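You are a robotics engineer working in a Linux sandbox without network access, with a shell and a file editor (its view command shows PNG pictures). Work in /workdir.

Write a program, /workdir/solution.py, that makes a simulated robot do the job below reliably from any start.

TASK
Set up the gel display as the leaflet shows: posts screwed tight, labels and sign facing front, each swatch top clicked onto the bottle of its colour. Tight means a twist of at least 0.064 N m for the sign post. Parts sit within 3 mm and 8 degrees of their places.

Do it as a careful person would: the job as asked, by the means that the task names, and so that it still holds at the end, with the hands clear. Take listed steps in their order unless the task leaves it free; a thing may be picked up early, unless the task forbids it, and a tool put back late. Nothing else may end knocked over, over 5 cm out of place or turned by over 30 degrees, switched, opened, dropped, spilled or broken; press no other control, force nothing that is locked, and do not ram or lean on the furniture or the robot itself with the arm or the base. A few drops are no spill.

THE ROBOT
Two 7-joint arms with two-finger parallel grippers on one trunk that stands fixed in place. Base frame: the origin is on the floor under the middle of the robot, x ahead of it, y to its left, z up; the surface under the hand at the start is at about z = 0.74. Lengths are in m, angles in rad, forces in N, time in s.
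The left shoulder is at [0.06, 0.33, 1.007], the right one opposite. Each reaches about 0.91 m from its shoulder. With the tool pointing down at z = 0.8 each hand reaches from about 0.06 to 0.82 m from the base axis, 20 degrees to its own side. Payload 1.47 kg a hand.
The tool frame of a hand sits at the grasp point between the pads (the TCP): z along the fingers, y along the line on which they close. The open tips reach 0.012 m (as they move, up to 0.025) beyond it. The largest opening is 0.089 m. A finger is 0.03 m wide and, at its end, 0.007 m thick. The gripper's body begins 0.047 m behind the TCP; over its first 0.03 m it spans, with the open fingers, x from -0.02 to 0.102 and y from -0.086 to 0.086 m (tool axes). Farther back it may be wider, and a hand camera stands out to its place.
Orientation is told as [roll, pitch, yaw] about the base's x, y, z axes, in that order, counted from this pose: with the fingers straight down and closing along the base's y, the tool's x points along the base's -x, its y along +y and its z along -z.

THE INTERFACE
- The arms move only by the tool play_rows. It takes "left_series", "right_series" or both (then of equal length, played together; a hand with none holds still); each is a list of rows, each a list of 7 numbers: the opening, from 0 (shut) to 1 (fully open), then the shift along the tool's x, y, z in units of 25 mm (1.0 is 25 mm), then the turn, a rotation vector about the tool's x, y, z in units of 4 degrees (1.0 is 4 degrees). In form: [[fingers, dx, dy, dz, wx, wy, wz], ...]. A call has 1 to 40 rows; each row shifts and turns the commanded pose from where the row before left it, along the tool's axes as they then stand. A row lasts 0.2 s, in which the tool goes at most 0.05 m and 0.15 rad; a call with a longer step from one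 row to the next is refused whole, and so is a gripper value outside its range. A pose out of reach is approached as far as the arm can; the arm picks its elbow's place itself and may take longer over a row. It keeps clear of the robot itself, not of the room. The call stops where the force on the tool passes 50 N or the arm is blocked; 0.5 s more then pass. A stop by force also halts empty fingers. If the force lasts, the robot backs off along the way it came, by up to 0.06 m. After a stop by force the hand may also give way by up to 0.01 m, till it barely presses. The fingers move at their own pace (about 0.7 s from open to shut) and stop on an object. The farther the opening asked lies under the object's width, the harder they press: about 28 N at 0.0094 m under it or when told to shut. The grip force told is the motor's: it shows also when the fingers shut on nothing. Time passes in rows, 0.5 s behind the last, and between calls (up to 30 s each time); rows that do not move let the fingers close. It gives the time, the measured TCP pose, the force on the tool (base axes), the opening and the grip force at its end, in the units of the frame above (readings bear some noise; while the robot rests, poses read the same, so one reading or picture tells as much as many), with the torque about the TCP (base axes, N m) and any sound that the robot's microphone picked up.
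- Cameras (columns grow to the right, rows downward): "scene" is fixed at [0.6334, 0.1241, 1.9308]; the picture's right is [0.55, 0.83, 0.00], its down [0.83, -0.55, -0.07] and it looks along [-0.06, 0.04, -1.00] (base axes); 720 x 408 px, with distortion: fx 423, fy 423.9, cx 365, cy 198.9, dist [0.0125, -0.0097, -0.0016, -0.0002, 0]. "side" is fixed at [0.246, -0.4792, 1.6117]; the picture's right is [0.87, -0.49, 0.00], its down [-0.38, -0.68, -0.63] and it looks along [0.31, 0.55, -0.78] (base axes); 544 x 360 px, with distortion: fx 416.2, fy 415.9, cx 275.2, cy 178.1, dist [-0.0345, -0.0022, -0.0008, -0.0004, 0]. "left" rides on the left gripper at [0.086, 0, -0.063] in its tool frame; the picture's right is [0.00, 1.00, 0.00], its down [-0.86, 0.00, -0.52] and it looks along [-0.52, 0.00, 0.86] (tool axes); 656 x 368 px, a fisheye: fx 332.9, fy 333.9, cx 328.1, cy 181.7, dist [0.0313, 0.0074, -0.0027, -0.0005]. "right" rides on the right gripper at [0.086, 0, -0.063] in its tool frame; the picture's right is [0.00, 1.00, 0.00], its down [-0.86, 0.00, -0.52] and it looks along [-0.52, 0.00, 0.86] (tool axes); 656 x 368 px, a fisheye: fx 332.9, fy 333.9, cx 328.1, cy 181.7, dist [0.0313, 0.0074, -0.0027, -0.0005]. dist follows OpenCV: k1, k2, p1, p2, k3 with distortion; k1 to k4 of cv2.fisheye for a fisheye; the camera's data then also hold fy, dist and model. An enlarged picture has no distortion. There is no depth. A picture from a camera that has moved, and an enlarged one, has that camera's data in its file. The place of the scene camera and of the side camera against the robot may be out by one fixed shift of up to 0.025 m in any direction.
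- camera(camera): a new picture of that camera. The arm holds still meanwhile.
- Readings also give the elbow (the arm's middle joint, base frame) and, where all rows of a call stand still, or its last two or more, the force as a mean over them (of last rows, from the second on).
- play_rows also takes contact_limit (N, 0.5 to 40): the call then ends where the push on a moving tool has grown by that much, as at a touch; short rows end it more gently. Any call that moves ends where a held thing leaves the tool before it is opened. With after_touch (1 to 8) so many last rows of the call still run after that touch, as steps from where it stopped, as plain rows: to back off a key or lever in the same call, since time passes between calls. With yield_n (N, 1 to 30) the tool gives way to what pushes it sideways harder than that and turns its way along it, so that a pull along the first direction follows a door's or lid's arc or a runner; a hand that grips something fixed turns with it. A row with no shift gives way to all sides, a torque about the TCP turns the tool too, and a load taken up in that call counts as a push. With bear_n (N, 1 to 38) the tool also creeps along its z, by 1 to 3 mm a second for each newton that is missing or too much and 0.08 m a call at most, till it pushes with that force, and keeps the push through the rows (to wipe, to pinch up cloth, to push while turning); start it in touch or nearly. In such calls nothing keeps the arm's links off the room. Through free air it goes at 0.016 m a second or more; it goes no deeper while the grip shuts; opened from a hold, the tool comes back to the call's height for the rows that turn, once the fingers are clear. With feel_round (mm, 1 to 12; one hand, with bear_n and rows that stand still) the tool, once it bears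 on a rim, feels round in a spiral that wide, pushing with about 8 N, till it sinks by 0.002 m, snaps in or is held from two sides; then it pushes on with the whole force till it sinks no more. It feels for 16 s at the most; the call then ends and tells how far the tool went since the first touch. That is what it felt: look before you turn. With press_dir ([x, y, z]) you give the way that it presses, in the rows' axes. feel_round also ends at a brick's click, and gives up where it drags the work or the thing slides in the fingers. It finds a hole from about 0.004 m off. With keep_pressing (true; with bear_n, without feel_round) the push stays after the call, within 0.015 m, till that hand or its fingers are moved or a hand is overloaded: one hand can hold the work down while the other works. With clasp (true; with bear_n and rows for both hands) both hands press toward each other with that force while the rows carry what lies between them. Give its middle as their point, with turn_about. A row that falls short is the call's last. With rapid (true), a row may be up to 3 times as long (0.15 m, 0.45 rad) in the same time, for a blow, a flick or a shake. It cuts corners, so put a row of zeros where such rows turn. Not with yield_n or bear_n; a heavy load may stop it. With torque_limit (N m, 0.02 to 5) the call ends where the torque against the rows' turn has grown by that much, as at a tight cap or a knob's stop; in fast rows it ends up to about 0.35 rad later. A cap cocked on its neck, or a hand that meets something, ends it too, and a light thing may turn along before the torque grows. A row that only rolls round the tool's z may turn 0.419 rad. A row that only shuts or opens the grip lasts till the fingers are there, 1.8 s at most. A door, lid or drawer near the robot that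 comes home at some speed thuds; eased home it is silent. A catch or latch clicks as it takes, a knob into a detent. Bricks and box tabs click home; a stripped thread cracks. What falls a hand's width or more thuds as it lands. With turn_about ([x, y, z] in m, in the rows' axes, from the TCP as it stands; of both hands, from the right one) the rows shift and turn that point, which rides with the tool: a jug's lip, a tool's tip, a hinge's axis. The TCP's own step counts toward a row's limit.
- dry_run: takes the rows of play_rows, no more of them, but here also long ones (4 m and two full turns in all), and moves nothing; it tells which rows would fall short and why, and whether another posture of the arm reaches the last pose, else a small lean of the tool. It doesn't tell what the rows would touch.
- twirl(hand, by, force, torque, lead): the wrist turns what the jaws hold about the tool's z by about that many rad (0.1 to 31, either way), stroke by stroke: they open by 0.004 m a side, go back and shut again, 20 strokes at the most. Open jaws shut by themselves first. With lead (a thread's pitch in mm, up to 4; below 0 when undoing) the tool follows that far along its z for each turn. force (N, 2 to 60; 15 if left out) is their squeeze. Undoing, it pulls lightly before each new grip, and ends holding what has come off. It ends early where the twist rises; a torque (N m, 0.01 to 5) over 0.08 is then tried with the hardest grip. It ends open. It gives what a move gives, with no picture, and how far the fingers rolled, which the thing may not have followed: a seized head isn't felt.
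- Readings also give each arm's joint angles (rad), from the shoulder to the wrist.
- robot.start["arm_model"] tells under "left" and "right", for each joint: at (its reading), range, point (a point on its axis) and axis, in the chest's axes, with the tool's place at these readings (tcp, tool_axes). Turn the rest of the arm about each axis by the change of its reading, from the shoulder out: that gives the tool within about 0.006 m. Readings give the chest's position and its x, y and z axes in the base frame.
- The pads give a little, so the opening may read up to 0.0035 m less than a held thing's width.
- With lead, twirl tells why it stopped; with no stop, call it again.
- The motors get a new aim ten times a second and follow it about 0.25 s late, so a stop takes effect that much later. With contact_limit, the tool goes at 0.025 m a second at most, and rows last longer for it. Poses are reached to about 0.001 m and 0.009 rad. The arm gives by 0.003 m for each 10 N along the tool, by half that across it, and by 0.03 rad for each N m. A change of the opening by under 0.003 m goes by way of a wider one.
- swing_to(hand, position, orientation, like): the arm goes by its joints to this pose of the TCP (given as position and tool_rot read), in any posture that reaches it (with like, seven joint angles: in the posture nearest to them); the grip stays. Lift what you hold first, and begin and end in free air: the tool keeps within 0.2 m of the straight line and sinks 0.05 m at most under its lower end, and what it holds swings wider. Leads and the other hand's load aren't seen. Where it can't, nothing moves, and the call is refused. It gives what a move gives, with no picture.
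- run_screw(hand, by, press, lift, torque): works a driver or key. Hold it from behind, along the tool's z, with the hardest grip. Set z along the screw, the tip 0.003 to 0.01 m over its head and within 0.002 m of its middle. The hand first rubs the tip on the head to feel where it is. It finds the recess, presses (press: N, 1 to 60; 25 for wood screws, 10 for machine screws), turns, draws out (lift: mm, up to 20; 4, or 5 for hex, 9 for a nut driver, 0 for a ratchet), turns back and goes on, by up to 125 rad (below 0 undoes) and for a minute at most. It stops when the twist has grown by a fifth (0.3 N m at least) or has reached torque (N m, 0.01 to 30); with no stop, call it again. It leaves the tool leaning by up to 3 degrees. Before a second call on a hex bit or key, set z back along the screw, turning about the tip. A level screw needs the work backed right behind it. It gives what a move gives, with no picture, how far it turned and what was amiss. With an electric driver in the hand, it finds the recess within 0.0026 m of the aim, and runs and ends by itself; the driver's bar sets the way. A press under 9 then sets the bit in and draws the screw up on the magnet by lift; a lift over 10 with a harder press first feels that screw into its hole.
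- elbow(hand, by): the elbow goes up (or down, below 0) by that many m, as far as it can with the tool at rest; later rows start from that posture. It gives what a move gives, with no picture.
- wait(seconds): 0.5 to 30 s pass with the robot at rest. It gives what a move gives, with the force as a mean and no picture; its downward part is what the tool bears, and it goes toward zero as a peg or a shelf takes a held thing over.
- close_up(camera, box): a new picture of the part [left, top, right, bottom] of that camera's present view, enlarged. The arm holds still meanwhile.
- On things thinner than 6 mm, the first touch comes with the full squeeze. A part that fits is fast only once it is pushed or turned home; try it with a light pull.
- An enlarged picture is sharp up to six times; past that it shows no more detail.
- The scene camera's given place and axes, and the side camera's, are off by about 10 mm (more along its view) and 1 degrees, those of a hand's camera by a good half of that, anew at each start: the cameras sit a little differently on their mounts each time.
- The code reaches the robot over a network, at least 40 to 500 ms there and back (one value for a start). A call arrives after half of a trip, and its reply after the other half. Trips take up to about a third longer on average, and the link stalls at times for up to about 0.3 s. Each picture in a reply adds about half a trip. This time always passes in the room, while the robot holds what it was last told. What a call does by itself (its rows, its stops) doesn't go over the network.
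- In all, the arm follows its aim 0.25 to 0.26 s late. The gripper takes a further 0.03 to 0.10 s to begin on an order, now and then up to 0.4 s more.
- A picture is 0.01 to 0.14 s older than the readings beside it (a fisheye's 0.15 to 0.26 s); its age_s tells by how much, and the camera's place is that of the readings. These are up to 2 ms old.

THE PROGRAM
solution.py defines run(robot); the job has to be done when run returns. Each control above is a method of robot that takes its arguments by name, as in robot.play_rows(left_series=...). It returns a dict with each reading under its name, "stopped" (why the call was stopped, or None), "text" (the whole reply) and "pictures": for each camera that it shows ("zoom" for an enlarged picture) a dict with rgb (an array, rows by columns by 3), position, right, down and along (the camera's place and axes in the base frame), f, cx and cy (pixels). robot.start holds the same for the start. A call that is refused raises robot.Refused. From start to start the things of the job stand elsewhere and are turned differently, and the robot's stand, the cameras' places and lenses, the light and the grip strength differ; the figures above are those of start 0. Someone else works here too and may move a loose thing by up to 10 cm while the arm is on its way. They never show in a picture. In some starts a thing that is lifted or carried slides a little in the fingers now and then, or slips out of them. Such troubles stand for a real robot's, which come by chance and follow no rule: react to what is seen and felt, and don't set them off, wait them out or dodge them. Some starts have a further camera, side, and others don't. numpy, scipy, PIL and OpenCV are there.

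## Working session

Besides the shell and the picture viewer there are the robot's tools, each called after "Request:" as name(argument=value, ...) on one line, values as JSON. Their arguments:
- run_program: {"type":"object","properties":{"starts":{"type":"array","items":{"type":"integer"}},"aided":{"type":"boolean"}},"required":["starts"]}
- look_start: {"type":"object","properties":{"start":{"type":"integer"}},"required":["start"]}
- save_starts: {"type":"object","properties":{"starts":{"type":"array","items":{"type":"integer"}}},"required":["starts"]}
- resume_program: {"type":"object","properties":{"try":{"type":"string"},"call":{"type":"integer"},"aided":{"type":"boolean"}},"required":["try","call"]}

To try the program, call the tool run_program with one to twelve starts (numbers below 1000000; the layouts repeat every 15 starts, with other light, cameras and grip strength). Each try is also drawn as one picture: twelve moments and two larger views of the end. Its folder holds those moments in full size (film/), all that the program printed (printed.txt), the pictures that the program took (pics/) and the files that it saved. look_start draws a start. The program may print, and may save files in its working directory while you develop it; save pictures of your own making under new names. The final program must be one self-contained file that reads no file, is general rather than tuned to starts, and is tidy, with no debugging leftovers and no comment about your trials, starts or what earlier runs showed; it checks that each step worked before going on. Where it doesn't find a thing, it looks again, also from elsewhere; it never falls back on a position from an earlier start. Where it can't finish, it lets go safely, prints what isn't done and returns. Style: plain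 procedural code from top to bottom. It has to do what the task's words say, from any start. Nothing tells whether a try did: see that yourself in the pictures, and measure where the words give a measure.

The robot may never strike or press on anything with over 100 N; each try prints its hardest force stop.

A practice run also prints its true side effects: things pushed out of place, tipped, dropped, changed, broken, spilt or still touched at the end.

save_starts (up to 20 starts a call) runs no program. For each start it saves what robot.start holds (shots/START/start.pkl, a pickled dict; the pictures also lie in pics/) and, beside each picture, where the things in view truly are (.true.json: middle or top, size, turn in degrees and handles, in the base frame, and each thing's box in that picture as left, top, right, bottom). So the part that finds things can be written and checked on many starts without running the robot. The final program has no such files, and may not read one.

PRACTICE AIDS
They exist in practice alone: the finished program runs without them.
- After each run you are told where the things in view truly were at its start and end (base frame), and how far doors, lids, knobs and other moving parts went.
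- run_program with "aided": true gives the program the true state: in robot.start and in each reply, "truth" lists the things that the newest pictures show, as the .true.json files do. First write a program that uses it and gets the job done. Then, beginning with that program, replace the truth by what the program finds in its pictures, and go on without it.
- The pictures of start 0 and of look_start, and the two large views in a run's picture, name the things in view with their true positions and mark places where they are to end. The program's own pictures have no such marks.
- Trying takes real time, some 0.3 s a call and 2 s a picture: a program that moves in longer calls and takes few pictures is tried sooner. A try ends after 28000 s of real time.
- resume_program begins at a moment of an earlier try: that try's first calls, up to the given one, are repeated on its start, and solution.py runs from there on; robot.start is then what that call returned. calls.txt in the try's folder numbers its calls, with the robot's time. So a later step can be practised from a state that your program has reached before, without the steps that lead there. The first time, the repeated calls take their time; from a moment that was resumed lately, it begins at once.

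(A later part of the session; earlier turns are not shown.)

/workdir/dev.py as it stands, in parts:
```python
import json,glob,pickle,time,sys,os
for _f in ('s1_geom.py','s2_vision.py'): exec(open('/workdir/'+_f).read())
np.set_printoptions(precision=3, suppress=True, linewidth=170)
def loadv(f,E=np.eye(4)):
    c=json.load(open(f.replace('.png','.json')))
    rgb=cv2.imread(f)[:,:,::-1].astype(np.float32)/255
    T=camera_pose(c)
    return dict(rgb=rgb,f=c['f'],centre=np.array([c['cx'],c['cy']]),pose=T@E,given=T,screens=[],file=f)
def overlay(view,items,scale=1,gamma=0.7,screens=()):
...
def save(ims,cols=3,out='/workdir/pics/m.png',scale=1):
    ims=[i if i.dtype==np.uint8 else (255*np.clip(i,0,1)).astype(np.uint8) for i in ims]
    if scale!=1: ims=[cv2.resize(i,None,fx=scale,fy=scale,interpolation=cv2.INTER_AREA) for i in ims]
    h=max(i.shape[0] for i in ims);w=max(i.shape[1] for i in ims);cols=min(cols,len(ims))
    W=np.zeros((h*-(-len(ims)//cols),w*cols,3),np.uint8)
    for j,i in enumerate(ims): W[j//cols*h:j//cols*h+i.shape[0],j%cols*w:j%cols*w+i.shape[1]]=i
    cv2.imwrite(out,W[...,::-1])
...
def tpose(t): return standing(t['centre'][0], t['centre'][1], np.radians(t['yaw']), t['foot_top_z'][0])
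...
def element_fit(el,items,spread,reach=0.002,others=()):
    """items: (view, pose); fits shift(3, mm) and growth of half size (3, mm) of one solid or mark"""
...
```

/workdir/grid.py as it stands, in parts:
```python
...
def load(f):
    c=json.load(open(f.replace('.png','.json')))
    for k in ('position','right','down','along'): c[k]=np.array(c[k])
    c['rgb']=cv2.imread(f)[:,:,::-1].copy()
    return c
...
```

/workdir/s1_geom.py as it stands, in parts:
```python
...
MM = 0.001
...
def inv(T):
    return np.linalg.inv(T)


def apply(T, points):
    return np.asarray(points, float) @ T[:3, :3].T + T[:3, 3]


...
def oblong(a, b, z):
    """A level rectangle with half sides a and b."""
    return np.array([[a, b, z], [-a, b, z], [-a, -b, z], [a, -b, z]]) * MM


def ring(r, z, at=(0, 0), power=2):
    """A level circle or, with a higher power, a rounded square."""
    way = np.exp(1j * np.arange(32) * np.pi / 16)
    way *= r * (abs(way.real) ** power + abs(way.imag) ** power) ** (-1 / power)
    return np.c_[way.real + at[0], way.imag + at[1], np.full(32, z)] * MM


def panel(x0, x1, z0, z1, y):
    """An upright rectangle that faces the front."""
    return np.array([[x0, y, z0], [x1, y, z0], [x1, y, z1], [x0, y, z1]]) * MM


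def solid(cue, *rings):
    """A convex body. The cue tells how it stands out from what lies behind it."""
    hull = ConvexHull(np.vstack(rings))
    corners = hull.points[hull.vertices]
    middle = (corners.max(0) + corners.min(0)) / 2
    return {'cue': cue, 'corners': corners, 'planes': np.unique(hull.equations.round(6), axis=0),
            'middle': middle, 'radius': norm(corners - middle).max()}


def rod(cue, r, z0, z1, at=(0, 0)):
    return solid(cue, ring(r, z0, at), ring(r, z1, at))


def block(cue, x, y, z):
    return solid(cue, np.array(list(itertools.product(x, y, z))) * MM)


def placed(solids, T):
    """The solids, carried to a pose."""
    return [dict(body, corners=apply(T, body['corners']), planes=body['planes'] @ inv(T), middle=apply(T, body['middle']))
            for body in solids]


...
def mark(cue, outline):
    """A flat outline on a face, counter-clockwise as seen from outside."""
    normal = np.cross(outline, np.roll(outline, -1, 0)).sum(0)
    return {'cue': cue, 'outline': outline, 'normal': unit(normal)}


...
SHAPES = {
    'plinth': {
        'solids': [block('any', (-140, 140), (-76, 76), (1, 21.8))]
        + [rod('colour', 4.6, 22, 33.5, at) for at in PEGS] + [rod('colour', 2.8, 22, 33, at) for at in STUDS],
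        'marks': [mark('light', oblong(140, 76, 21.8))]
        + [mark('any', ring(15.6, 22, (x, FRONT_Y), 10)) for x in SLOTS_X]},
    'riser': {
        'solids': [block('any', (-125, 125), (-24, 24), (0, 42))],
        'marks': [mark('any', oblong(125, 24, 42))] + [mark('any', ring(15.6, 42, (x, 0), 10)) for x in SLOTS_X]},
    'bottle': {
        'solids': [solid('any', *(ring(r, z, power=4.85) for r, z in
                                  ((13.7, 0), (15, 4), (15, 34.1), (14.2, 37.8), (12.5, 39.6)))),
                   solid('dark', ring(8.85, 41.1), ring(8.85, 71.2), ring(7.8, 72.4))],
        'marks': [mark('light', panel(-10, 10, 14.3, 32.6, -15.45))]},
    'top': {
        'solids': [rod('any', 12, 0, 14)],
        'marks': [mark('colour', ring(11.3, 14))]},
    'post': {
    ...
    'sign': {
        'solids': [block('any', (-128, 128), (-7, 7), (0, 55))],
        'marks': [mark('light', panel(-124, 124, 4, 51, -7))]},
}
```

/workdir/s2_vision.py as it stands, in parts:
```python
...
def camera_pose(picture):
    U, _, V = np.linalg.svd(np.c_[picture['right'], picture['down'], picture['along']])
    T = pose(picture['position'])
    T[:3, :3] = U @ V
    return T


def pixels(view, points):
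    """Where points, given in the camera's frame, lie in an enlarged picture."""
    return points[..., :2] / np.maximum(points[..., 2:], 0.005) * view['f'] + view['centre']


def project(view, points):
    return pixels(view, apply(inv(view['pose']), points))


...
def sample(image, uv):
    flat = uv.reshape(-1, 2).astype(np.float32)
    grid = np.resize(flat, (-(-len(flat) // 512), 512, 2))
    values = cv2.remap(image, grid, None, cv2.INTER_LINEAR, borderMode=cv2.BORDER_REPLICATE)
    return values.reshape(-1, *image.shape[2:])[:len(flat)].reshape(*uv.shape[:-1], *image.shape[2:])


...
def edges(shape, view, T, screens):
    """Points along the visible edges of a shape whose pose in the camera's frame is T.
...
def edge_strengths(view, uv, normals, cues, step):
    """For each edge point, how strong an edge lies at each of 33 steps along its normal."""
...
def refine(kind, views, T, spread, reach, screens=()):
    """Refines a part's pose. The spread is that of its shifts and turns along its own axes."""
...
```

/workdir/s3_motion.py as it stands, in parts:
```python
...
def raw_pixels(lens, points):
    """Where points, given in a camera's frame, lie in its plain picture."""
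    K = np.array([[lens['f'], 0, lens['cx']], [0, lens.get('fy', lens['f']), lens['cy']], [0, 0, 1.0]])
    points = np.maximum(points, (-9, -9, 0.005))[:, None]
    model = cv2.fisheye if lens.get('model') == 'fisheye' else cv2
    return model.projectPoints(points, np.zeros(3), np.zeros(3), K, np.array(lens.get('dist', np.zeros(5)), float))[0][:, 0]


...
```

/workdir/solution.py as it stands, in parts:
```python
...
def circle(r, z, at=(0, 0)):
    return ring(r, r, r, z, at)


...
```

```bash
cd /workdir; python3 - <<'E'
s=open('s1_geom.py').read()
s=s.replace("((13.7, 0), (15, 4), (15, 34.1), (14.2, 37.8), (12.5, 39.6))","((13.8, 0), (15, 3), (15, 33.5), (14.2, 37.1), (12.5, 38.9))")
s=s.replace("solid('dark', ring(8.85, 41.1), ring(8.85, 71.2), ring(7.8, 72.4))","solid('dark', ring(8.87, 40.3), ring(8.87, 70.8), ring(7.8, 72))")
s=s.replace("panel(-10, 10, 14.3, 32.6, -15.45)","panel(-10, 10, 13.3, 31.7, -15.4)")
s=s.replace("block('any', (-128, 128), (-7, 7), (0, 55))","block('any', (-128, 128), (-6.8, 6.8), (2, 54.8))").replace("panel(-124, 124, 4, 51, -7)","panel(-122.7, 122.7, 5, 50.5, -7.2)")
s=s.replace("rod('any', 12, 0, 14)","rod('any', 12, 0.3, 12.8)").replace("mark('colour', ring(11.3, 14))","mark('any', ring(11.4, 13.4))")
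s=s.replace("block('any', (-125, 125), (-24, 24), (0, 42))","block('any', (-125, 125), (-24, 24), (1, 41.8))").replace("oblong(125, 24, 42)","oblong(125, 23.9, 41.8)")
open('s1_geom.py','w').write(s)
E
cat > t8.py <<'E'
from dev import *
R=pickle.load(open('/tmp/R.pkl','rb'))
for kind in ('sign',):
    items=[];zs=[]
    for V,P in R:
        for name in sorted(set(v['tag'] for v in V if kind in v['tag'] and (kind!='sign' or 'post' not in v['tag']))):
            W=[v for v in V if v['tag']==name];T0=tpose(W[0]['truth'][name])
            sc=[b for n,t in W[0]['truth'].items() if n!=name for b in placed(SHAPES['post' if 'post' in n else n.split()[-1]]['solids'],tpose(t))]
            T,s=refine(kind,W,T0,[.003,.003,0,0,0,.05*(kind not in('post','top'))],0.003,sc)
            print((inv(T0)@T)[:3,3]*1000,s)
            for w in W: w['screens']=w['screens']+sc;items.append((w,T))
    sh=SHAPES[kind]
    for el in sh['solids']+sh['marks'][:3]: print('  ',kind,el['cue'],*element_fit(el,items,[2,2,2,2,2,2],0.002,[b for b in sh['solids'] if b is not el]))
V=R[1][0];w=[v for v in V if v['camera']=='right'][0];E=inv(w['given'])@w['pose']
fs=sorted(glob.glob('runs/006_start1/pics/*zoom.png'))[14:20]
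W=[loadv(f,E) for f in fs];T0=tpose(w['truth']['red swatch top'])
T,s=refine('top',W,T0,[.003,.003,0,0,0,0],0.003);print((T-T0)[:3,3]*1000,s)
pickle.dump((W,T),open('/tmp/top.pkl','wb'))
# rectify onto planes of the top's frame, 12 px per mm
def rect(v,T,o,a,b,n=(30,44),s=14):
    i,j=np.meshgrid(np.arange(n[0]*s)/s-n[0]/2,np.arange(n[1]*s)/s)
    P=(np.array(o)+i[...,None]*np.array(a)+j[...,None]*np.array(b))*MM
    im=(255*sample(v['rgb'],project(v,apply(T,P)))**0.55).astype(np.uint8)
    for x in range(0,n[0]+1,5):
        for y in range(0,n[1],5): cv2.circle(im,(x*s,y*s),2,(0,255,0),-1)
    return im
for v in W: print((inv(T)@v['pose'])[:3,3]*1000)
save([rect(W[0],T,(0,0,40),(1,0,0),(0,0,-1)),rect(W[2],T,(0,0,40),(1,0,0),(0,0,-1)),rect(W[1],T,(0,0,40),(0,1,0),(0,0,-1)),rect(W[4],T,(0,20,25),(1,0,0),(0,-1,0))],4)
E
python3 t8.py
```

```text
[0.273 0.519 0.   ] 0.9921348314606742
[ 0.165 -0.987  0.   ] 0.8301886792452831
[-0.973  1.053  0.   ] 0.8635863586358636
[-0.022  0.601  0.   ] 0.9975786924939467
   sign any [-0.08  0.22 28.9 ] [127.78   6.5   25.55] 0.97
   sign light [-0.04 -7.14 27.44] [122.54   1.    22.94] 1.0
[-0.576 -1.142  0.   ] 0.8597530864197531
[-17.103 -84.8   151.123]
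[-86.118  -3.612 149.21 ]
[ -7.497  84.819 150.611]
[ 83.743   4.62  149.898]
[ -3.114   4.551 194.913]
[ -8.272 -51.567 208.691]
```

View /workdir/pics/m.png

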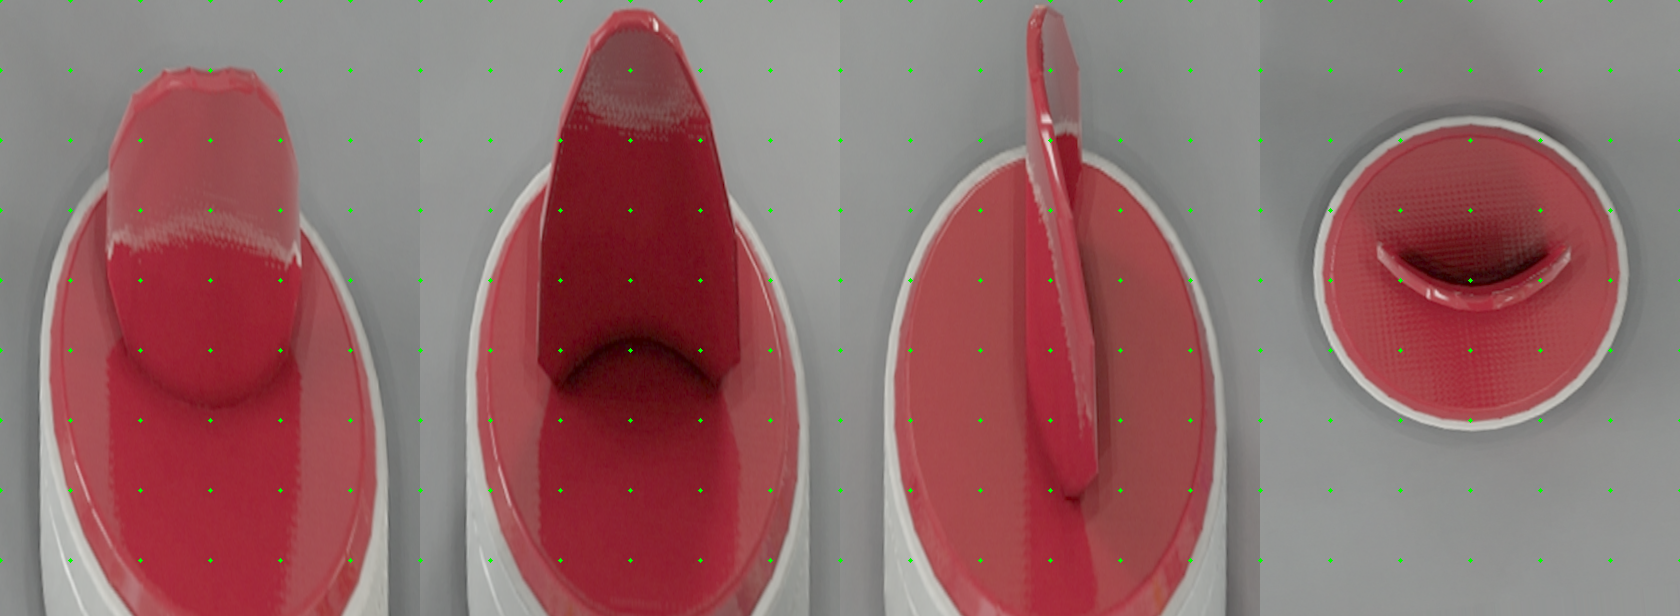

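```bash
cd /workdir; sed -i "s/block('any', (-128, 128), (-6.8, 6.8), (2, 54.8))/block('any', (-127.9, 127.9), (-6.7, 6.7), (3, 54.6))/; s/panel(-122.7, 122.7, 5, 50.5, -7.2)/panel(-122.6, 122.6, 4.5, 50.4, -7.2)/" s1_geom.py; cat > t9.py <<'E'
from dev import *
from scipy.optimize import least_squares
R=pickle.load(open('/tmp/R.pkl','rb'))
items=[];groups=[]
for V,P in R:
    for name in sorted(set(v['tag'] for v in V if 'top' in v['tag'])):
        W=[v for v in V if v['tag']==name];T0=tpose(W[0]['truth'][name])
        T,s=refine('top',W,T0,[.003,.003,0,0,0,0],0.003);items+=[(w,T) for w in W];groups.append((W,T))
W,T=pickle.load(open('/tmp/top.pkl','rb'));items+=[(w,T) for w in W[:4]]
pickle.dump(groups,open('/tmp/tops.pkl','wb'))
def body(th):
    Rr,y0,zt=th[:3];out=[]
    for a,z in zip(th[3:],(13.4,17,25,30,33.5,zt)):
        t=np.linspace(-a,a,7)
        for r in (Rr,Rr-1.2): out.append(np.c_[r*np.sin(t),y0-r*np.cos(t)+Rr,np.full(7,z)])
    return np.vstack(out)*MM
th=np.array([8.5,-2.3,36,0.75,0.95,0.85,0.7,0.5,0.2])
for it in range(4):
    obs=[]
    sh={'solids':[solid('colour',body(th))],'marks':[]}
    for v,T in items:
        Tc=inv(v['pose'])@T;pts,n,c=edges(sh,v,Tc,v['screens']);uv=pixels(v,apply(Tc,pts));st=(0.6,0.5,0.4,0.4)[it]
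        S=edge_strengths(v,uv,n,np.array(['any']*len(c)),st);k=(S*np.exp(-0.5*(np.arange(-16,17)/10)**2)).argmax(1);ok=S.max(1)>0.08
        obs.append((uv+n*((k-16)*st)[:,None])[ok])
    def res(th):
        B=body(th);out=[]
        for (v,T),o in zip(items,obs):
            eq=ConvexHull(project(v,apply(T,B))).equations;out.append((o@eq[:,:2].T+eq[:,2]).max(1)*0.15/v['f']*1000)
        return np.concatenate(out)
    r=least_squares(res,th,loss='cauchy',f_scale=0.15,diff_step=1e-3);th=r.x;print(th,np.median(abs(r.fun)))
sh={'solids':[solid('any',body(th))]+SHAPES['top']['solids'],'marks':SHAPES['top']['marks']}
save([overlay(v,[(sh,T)])[100:-100,160:-160] for v,T in items[6:18]],6)
E
python3 t9.py
```

```text
[ 8.531 -1.91  36.208  0.667  0.957  0.928  0.772  0.564  0.277] 0.22554755159978254
[ 8.572 -1.83  36.36   0.63   0.961  0.982  0.813  0.576  0.274] 0.21673190640682893
[ 8.551 -1.818 36.397  0.62   0.969  0.993  0.821  0.581  0.272] 0.19473619472750664
[ 8.531 -1.818 36.39   0.627  0.971  0.998  0.824  0.583  0.276] 0.1866585860340944
```

View /workdir/pics/m.png

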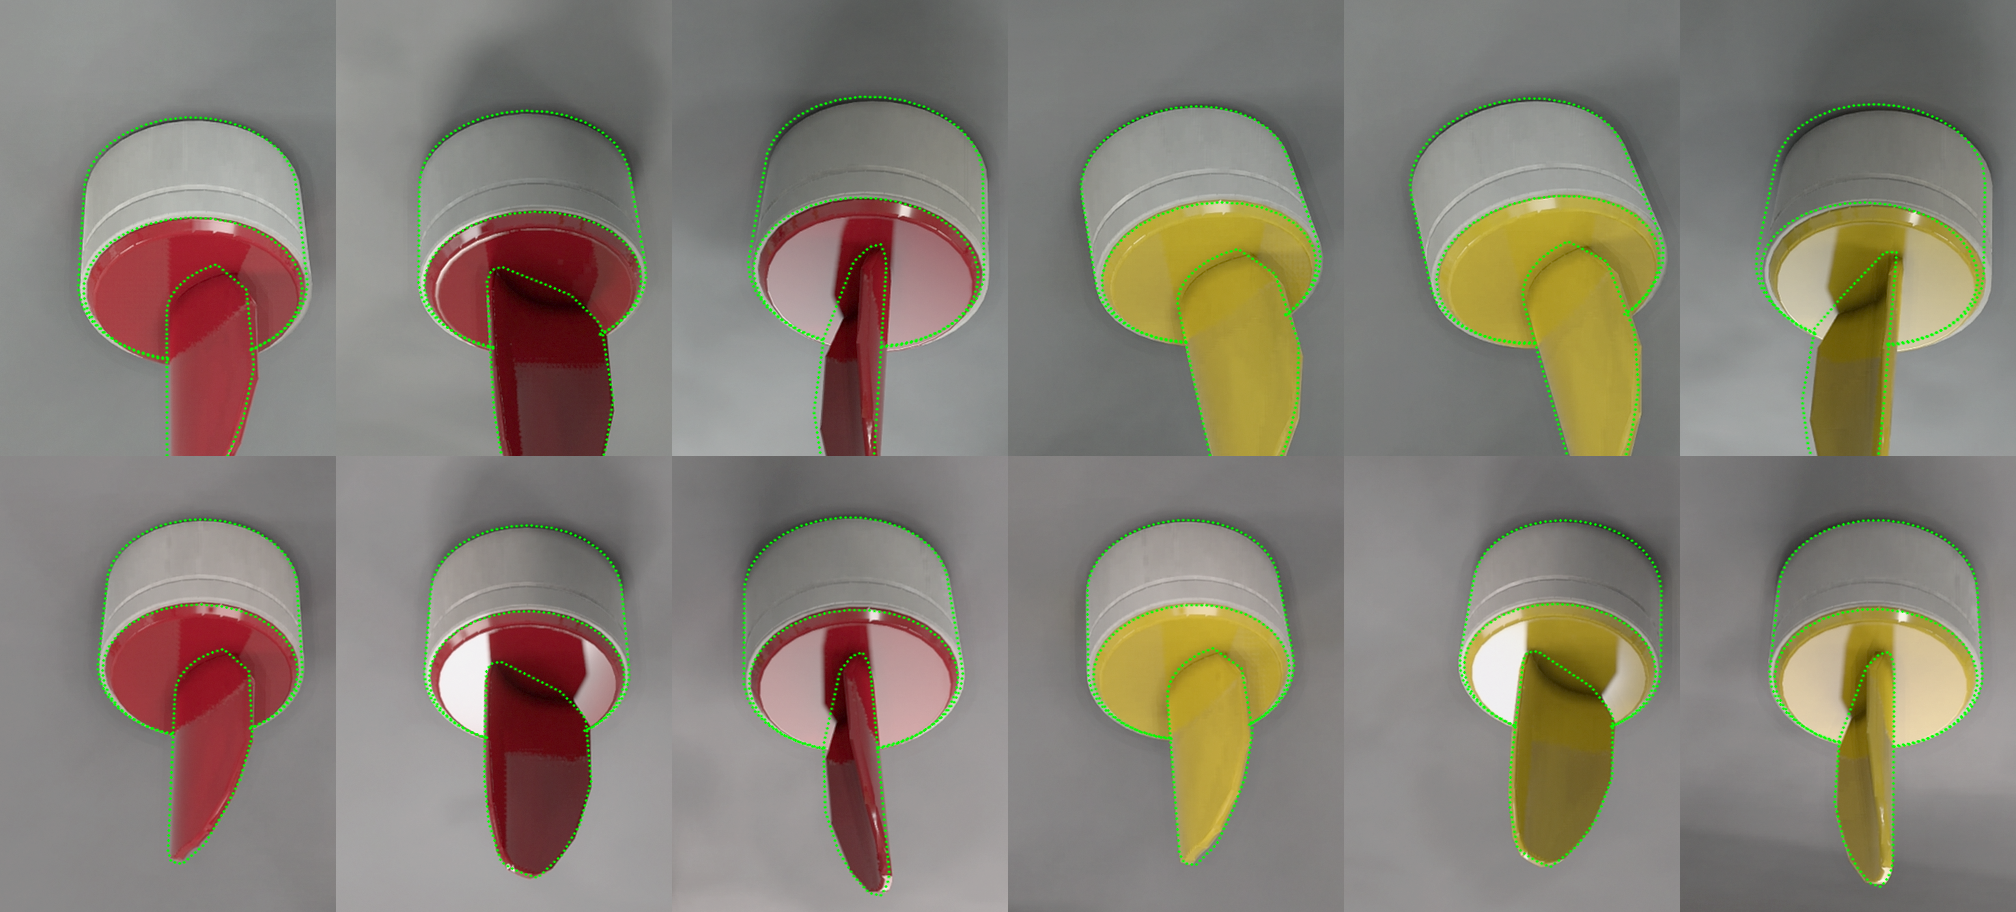

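Request:
save_starts(starts=[15,16,17,18,19,20,21,22,23,24,25,26,27,28,29,30,31,32,33,34])

```text
shots/15: start.pkl, pics/000_scene.true.json, pics/000_right.true.json, pics/000_left.true.json, pics/000_side.true.json
shots/16: start.pkl, pics/000_scene.true.json, pics/000_right.true.json, pics/000_left.true.json, pics/000_side.true.json
shots/17: start.pkl, pics/000_scene.true.json, pics/000_right.true.json, pics/000_left.true.json, pics/000_side.true.json
shots/18: start.pkl, pics/000_scene.true.json, pics/000_right.true.json, pics/000_left.true.json, pics/000_side.true.json
shots/19: start.pkl, pics/000_scene.true.json, pics/000_right.true.json, pics/000_left.true.json, pics/000_side.true.json
shots/20: start.pkl, pics/000_scene.true.json, pics/000_right.true.json, pics/000_left.true.json, pics/000_side.true.json
shots/21: start.pkl, pics/000_scene.true.json, pics/000_right.true.json, pics/000_left.true.json, pics/000_side.true.json
shots/22: start.pkl, pics/000_scene.true.json, pics/000_right.true.json, pics/000_left.true.json, pics/000_side.true.json
shots/23: start.pkl, pics/000_scene.true.json, pics/000_right.true.json, pics/000_left.true.json, pics/000_side.true.json
shots/24: start.pkl, pics/000_scene.true.json, pics/000_right.true.json, pics/000_left.true.json, pics/000_side.true.json
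shots/25: start.pkl, pics/000_scene.true.json, pics/000_right.true.json, pics/000_left.true.json, pics/000_side.true.json
shots/26: start.pkl, pics/000_scene.true.json, pics/000_right.true.json, pics/000_left.true.json, pics/000_side.true.json
shots/27: start.pkl, pics/000_scene.true.json, pics/000_right.true.json, pics/000_left.true.json, pics/000_side.true.json
shots/28: start.pkl, pics/000_scene.true.json, pics/000_right.true.json, pics/000_left.true.json, pics/000_side.true.json
shots/29: start.pkl, pics/000_scene.true.json, pics/000_right.true.json, pics/000_left.true.json, pics/000_side.true.json
shots/30: start.pkl, pics/000_scene.true.json, pics/000_right.true.json, pics/000_left.true.json, pics/000_side.true.json
shots/31: start.pkl, pics/000_scene.true.json, pics/000_right.true.json, pics/000_left.true.json, pics/000_side.true.json
shots/32: start.pkl, pics/000_scene.true.json, pics/000_right.true.json, pics/000_left.true.json, pics/000_side.true.json
shots/33: start.pkl, pics/000_scene.true.json, pics/000_right.true.json, pics/000_left.true.json, pics/000_side.true.json
shots/34: start.pkl, pics/000_scene.true.json, pics/000_right.true.json, pics/000_left.true.json, pics/000_side.true.json
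```

```bash
cd /workdir; python3 - <<'E'
s=open('s1_geom.py').read()
s=s.replace('''def solid(cue''','''def nail():
    """A swatch nail: a shell bent round an upright axis, with its bulge toward the front."""
    levels = ((0.63, 13.4), (0.97, 17), (1.0, 25), (0.82, 30), (0.58, 33.5), (0.27, 36.4))
    return np.array([(r * np.sin(t), 6.7 - r * np.cos(t), z)
                     for half, z in levels for t in np.linspace(-half, half, 7) for r in (7.3, 8.5)]) * MM


def solid(cue''',1)
s=s.replace("[rod('any', 12, 0.3, 12.8)]","[rod('any', 12, 0.3, 12.8), solid('any', nail())]")
open('s1_geom.py','w').write(s)
E
cat >> dev.py <<'E'
def shot(i,zoom=1.9):
    c=pickle.load(open(f'/workdir/shots/{i}/start.pkl','rb'))['pictures']['scene']
    H,W=c['rgb'].shape[:2];f=c['f']*zoom;ce=np.array([c['cx'],c['cy']])*zoom
    u,v=np.meshgrid(np.arange(int(W*zoom)),np.arange(int(H*zoom)))
    uv=raw_pixels(c,np.c_[((u-ce[0])/f).ravel(),((v-ce[1])/f).ravel(),np.ones(u.size)]).reshape(*u.shape,2).astype('f4')
    rgb=cv2.remap(c['rgb'],uv,None,cv2.INTER_CUBIC).astype('f4')/255
    th=json.load(open(f'/workdir/shots/{i}/pics/000_scene.true.json'))['things']
    return dict(rgb=rgb,f=f,centre=ce,pose=camera_pose(c),given=camera_pose(c),screens=[],things=th,zoom=zoom)
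E
cat > t10.py <<'E'
from dev import *
out={}
for i in range(35):
    v=shot(i)
    X,Y=np.meshgrid(np.arange(.35,.8,.01),np.arange(-.4,.5,.01));tab=sample(v['rgb'],project(v,np.c_[X.ravel(),Y.ravel(),np.full(X.size,.74)]));g=np.median(tab,0)
    out.setdefault('table',[]).append(g)
    for t in v['things']:
        b=(np.array(t['box'])*1.9).astype(int);px=(v['rgb'][b[1]:b[3],b[0]:b[2]]/g).reshape(-1,3)
        ch=np.ptp(px,axis=1)
        if 'plinth' in t['name']: c=np.percentile(px,85,axis=0)
        else: c=np.median(px[ch>=np.percentile(ch,80 if 'display' not in t['name'] else 90)],0)
        out.setdefault(t['name'],[]).append(c)
for k,c in out.items():
    c=np.array(c,'f4');h=cv2.cvtColor(c[None],cv2.COLOR_RGB2HSV)[0];hu=h[:,0];hu=np.where((hu>300)&(np.median(np.cos(np.radians(hu)))>0.8),hu-360,hu)
    print(k[:18].ljust(18),np.median(c,0).round(2),'hue',np.percentile(hu,[3,50,97]).round(),'sat',np.percentile(h[:,1],[3,50,97]).round(2),'val',np.percentile(h[:,2],[3,50,97]).round(2))
E
python3 t10.py
```

```text
Traceback (most recent call last):
  File "/workdir/t10.py", line 8, in <module>
    b=(np.array(t['box'])*1.9).astype(int);px=(v['rgb'][b[1]:b[3],b[0]:b[2]]/g).reshape(-1,3)
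                ~^^^^^^^
KeyError: 'box'
```

```bash
cd /workdir; ls; wc -l s1_geom.py s2_vision.py s3_motion.py dbg.py x1.py dev.py mock.py; cat s1_geom.py
```

```text
ba.py
base.py
build.sh
dbg.py
dev.py
e1.py
e10.py
e2.py
e3.py
e4.py
e5.py
e6.py
e7.py
e8.py
e9.py
grid.py
maps.py
meas.py
mock.py
mont.py
pics
pr.sh
runs
s1_geom.py
s2_vision.py
s3_motion.py
shots
solution.py
start0
t1.py
t10.py
t2.py
t3.py
t4.py
t5.py
t6.py
t7.py
t8.py
t9.py
x1.py
  164 s1_geom.py
  147 s2_vision.py
  277 s3_motion.py
   33 dbg.py
   38 x1.py
   66 dev.py
   32 mock.py
  757 total
"""Sets up the gel display: posts, riser, back bottles and tops, front bottles and tops, sign.

Lengths are in m and angles in rad. A pose is a 4 x 4 matrix in the base frame. A part's own
frame has its origin in the middle of its foot, z up and its front toward -y.
"""
import functools
import itertools

import cv2
import numpy as np
from scipy.optimize import linear_sum_assignment
from scipy.spatial import ConvexHull
from scipy.spatial.transform import Rotation

MM = 0.001
UP = np.array([0.0, 0.0, 1.0])
TABLE_Z = 0.74

# ---------------------------------------------------------------- poses


def pose(position=(0, 0, 0), turn=(0, 0, 0)):
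    T = np.eye(4)
    T[:3, :3] = cv2.Rodrigues(np.array(turn, float))[0]
    T[:3, 3] = position
    return T


def standing(x, y, yaw=0.0, z=TABLE_Z):
    return pose((x, y, z), (0, 0, yaw))


def inv(T):
    return np.linalg.inv(T)


def apply(T, points):
    return np.asarray(points, float) @ T[:3, :3].T + T[:3, 3]


def shifted(T, by):
    return pose(by) @ T


def turn_of(T):
    return Rotation.from_matrix(T[:3, :3]).as_rotvec()


def yaw_of(T):
    return np.arctan2(T[1, 0], T[0, 0])


def lean_of(T):
    return np.arccos(min(1.0, abs(T[2, 2])))


def norm(v):
    return np.linalg.norm(v, axis=-1)


def unit(v):
    return v / norm(v)[..., None]


def wrap(angle):
    return (angle + np.pi) % (2 * np.pi) - np.pi


# ---------------------------------------------------------------- shapes (given in mm)


def oblong(a, b, z):
    """A level rectangle with half sides a and b."""
    return np.array([[a, b, z], [-a, b, z], [-a, -b, z], [a, -b, z]]) * MM


def ring(r, z, at=(0, 0), power=2):
    """A level circle or, with a higher power, a rounded square."""
    way = np.exp(1j * np.arange(32) * np.pi / 16)
    way *= r * (abs(way.real) ** power + abs(way.imag) ** power) ** (-1 / power)
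    return np.c_[way.real + at[0], way.imag + at[1], np.full(32, z)] * MM


def panel(x0, x1, z0, z1, y):
    """An upright rectangle that faces the front."""
    return np.array([[x0, y, z0], [x1, y, z0], [x1, y, z1], [x0, y, z1]]) * MM


def nail():
    """A swatch nail: a shell bent round an upright axis, with its bulge toward the front."""
    levels = ((0.63, 13.4), (0.97, 17), (1.0, 25), (0.82, 30), (0.58, 33.5), (0.27, 36.4))
    return np.array([(r * np.sin(t), 6.7 - r * np.cos(t), z)
                     for half, z in levels for t in np.linspace(-half, half, 7) for r in (7.3, 8.5)]) * MM


def solid(cue, *rings):
    """A convex body. The cue tells how it stands out from what lies behind it."""
    hull = ConvexHull(np.vstack(rings))
    corners = hull.points[hull.vertices]
    middle = (corners.max(0) + corners.min(0)) / 2
    return {'cue': cue, 'corners': corners, 'planes': np.unique(hull.equations.round(6), axis=0),
            'middle': middle, 'radius': norm(corners - middle).max()}


def rod(cue, r, z0, z1, at=(0, 0)):
    return solid(cue, ring(r, z0, at), ring(r, z1, at))


def block(cue, x, y, z):
    return solid(cue, np.array(list(itertools.product(x, y, z))) * MM)


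def placed(solids, T):
    """The solids, carried to a pose."""
    return [dict(body, corners=apply(T, body['corners']), planes=body['planes'] @ inv(T), middle=apply(T, body['middle']))
            for body in solids]


def gap(these, those, enough=0.03):
    """At least how far apart two sets of solids are; below zero where they overlap."""
    least = enough
    for a, b in itertools.product(these, those):
        apart = a['middle'] - b['middle']
        if apart @ apart < (a['radius'] + b['radius'] + max(least, 0)) ** 2:
            least = min(least, max((p['corners'] @ q['planes'][:, :3].T + q['planes'][:, 3]).min(0).max()
                                   for p, q in ((a, b), (b, a))))
    return least


def mark(cue, outline):
    """A flat outline on a face, counter-clockwise as seen from outside."""
    normal = np.cross(outline, np.roll(outline, -1, 0)).sum(0)
    return {'cue': cue, 'outline': outline, 'normal': unit(normal)}


SLOTS_X = (-93, -31, 31, 93)
FRONT_Y, BACK_Y = -46, 18
PEGS = ((-62, BACK_Y), (62, BACK_Y))
STUDS = ((-110.2, 61.2), (110.2, 61.2))

SHAPES = {
    'plinth': {
        'solids': [block('any', (-140, 140), (-76, 76), (1, 21.8))]
        + [rod('colour', 4.6, 22, 33.5, at) for at in PEGS] + [rod('colour', 2.8, 22, 33, at) for at in STUDS],
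        'marks': [mark('light', oblong(140, 76, 21.8))]
        + [mark('any', ring(15.6, 22, (x, FRONT_Y), 10)) for x in SLOTS_X]},
    'riser': {
        'solids': [block('any', (-125, 125), (-24, 24), (1, 41.8))],
        'marks': [mark('any', oblong(125, 23.9, 41.8))] + [mark('any', ring(15.6, 42, (x, 0), 10)) for x in SLOTS_X]},
    'bottle': {
        'solids': [solid('any', *(ring(r, z, power=4.85) for r, z in
                                  ((13.8, 0), (15, 3), (15, 33.5), (14.2, 37.1), (12.5, 38.9)))),
                   solid('dark', ring(8.87, 40.3), ring(8.87, 70.8), ring(7.8, 72))],
        'marks': [mark('light', panel(-10, 10, 13.3, 31.7, -15.4))]},
    'top': {
        'solids': [rod('any', 12, 0.3, 12.8), solid('any', nail())],
        'marks': [mark('any', ring(11.4, 13.4))]},
    'post': {
        'solids': [rod('colour', 7, 0, 150), rod('colour', 3, 150, 159)],
        'marks': []},
    'sign': {
        'solids': [block('any', (-127.9, 127.9), (-6.7, 6.7), (3, 54.6))],
        'marks': [mark('light', panel(-122.6, 122.6, 4.5, 50.4, -7.2))]},
}
```

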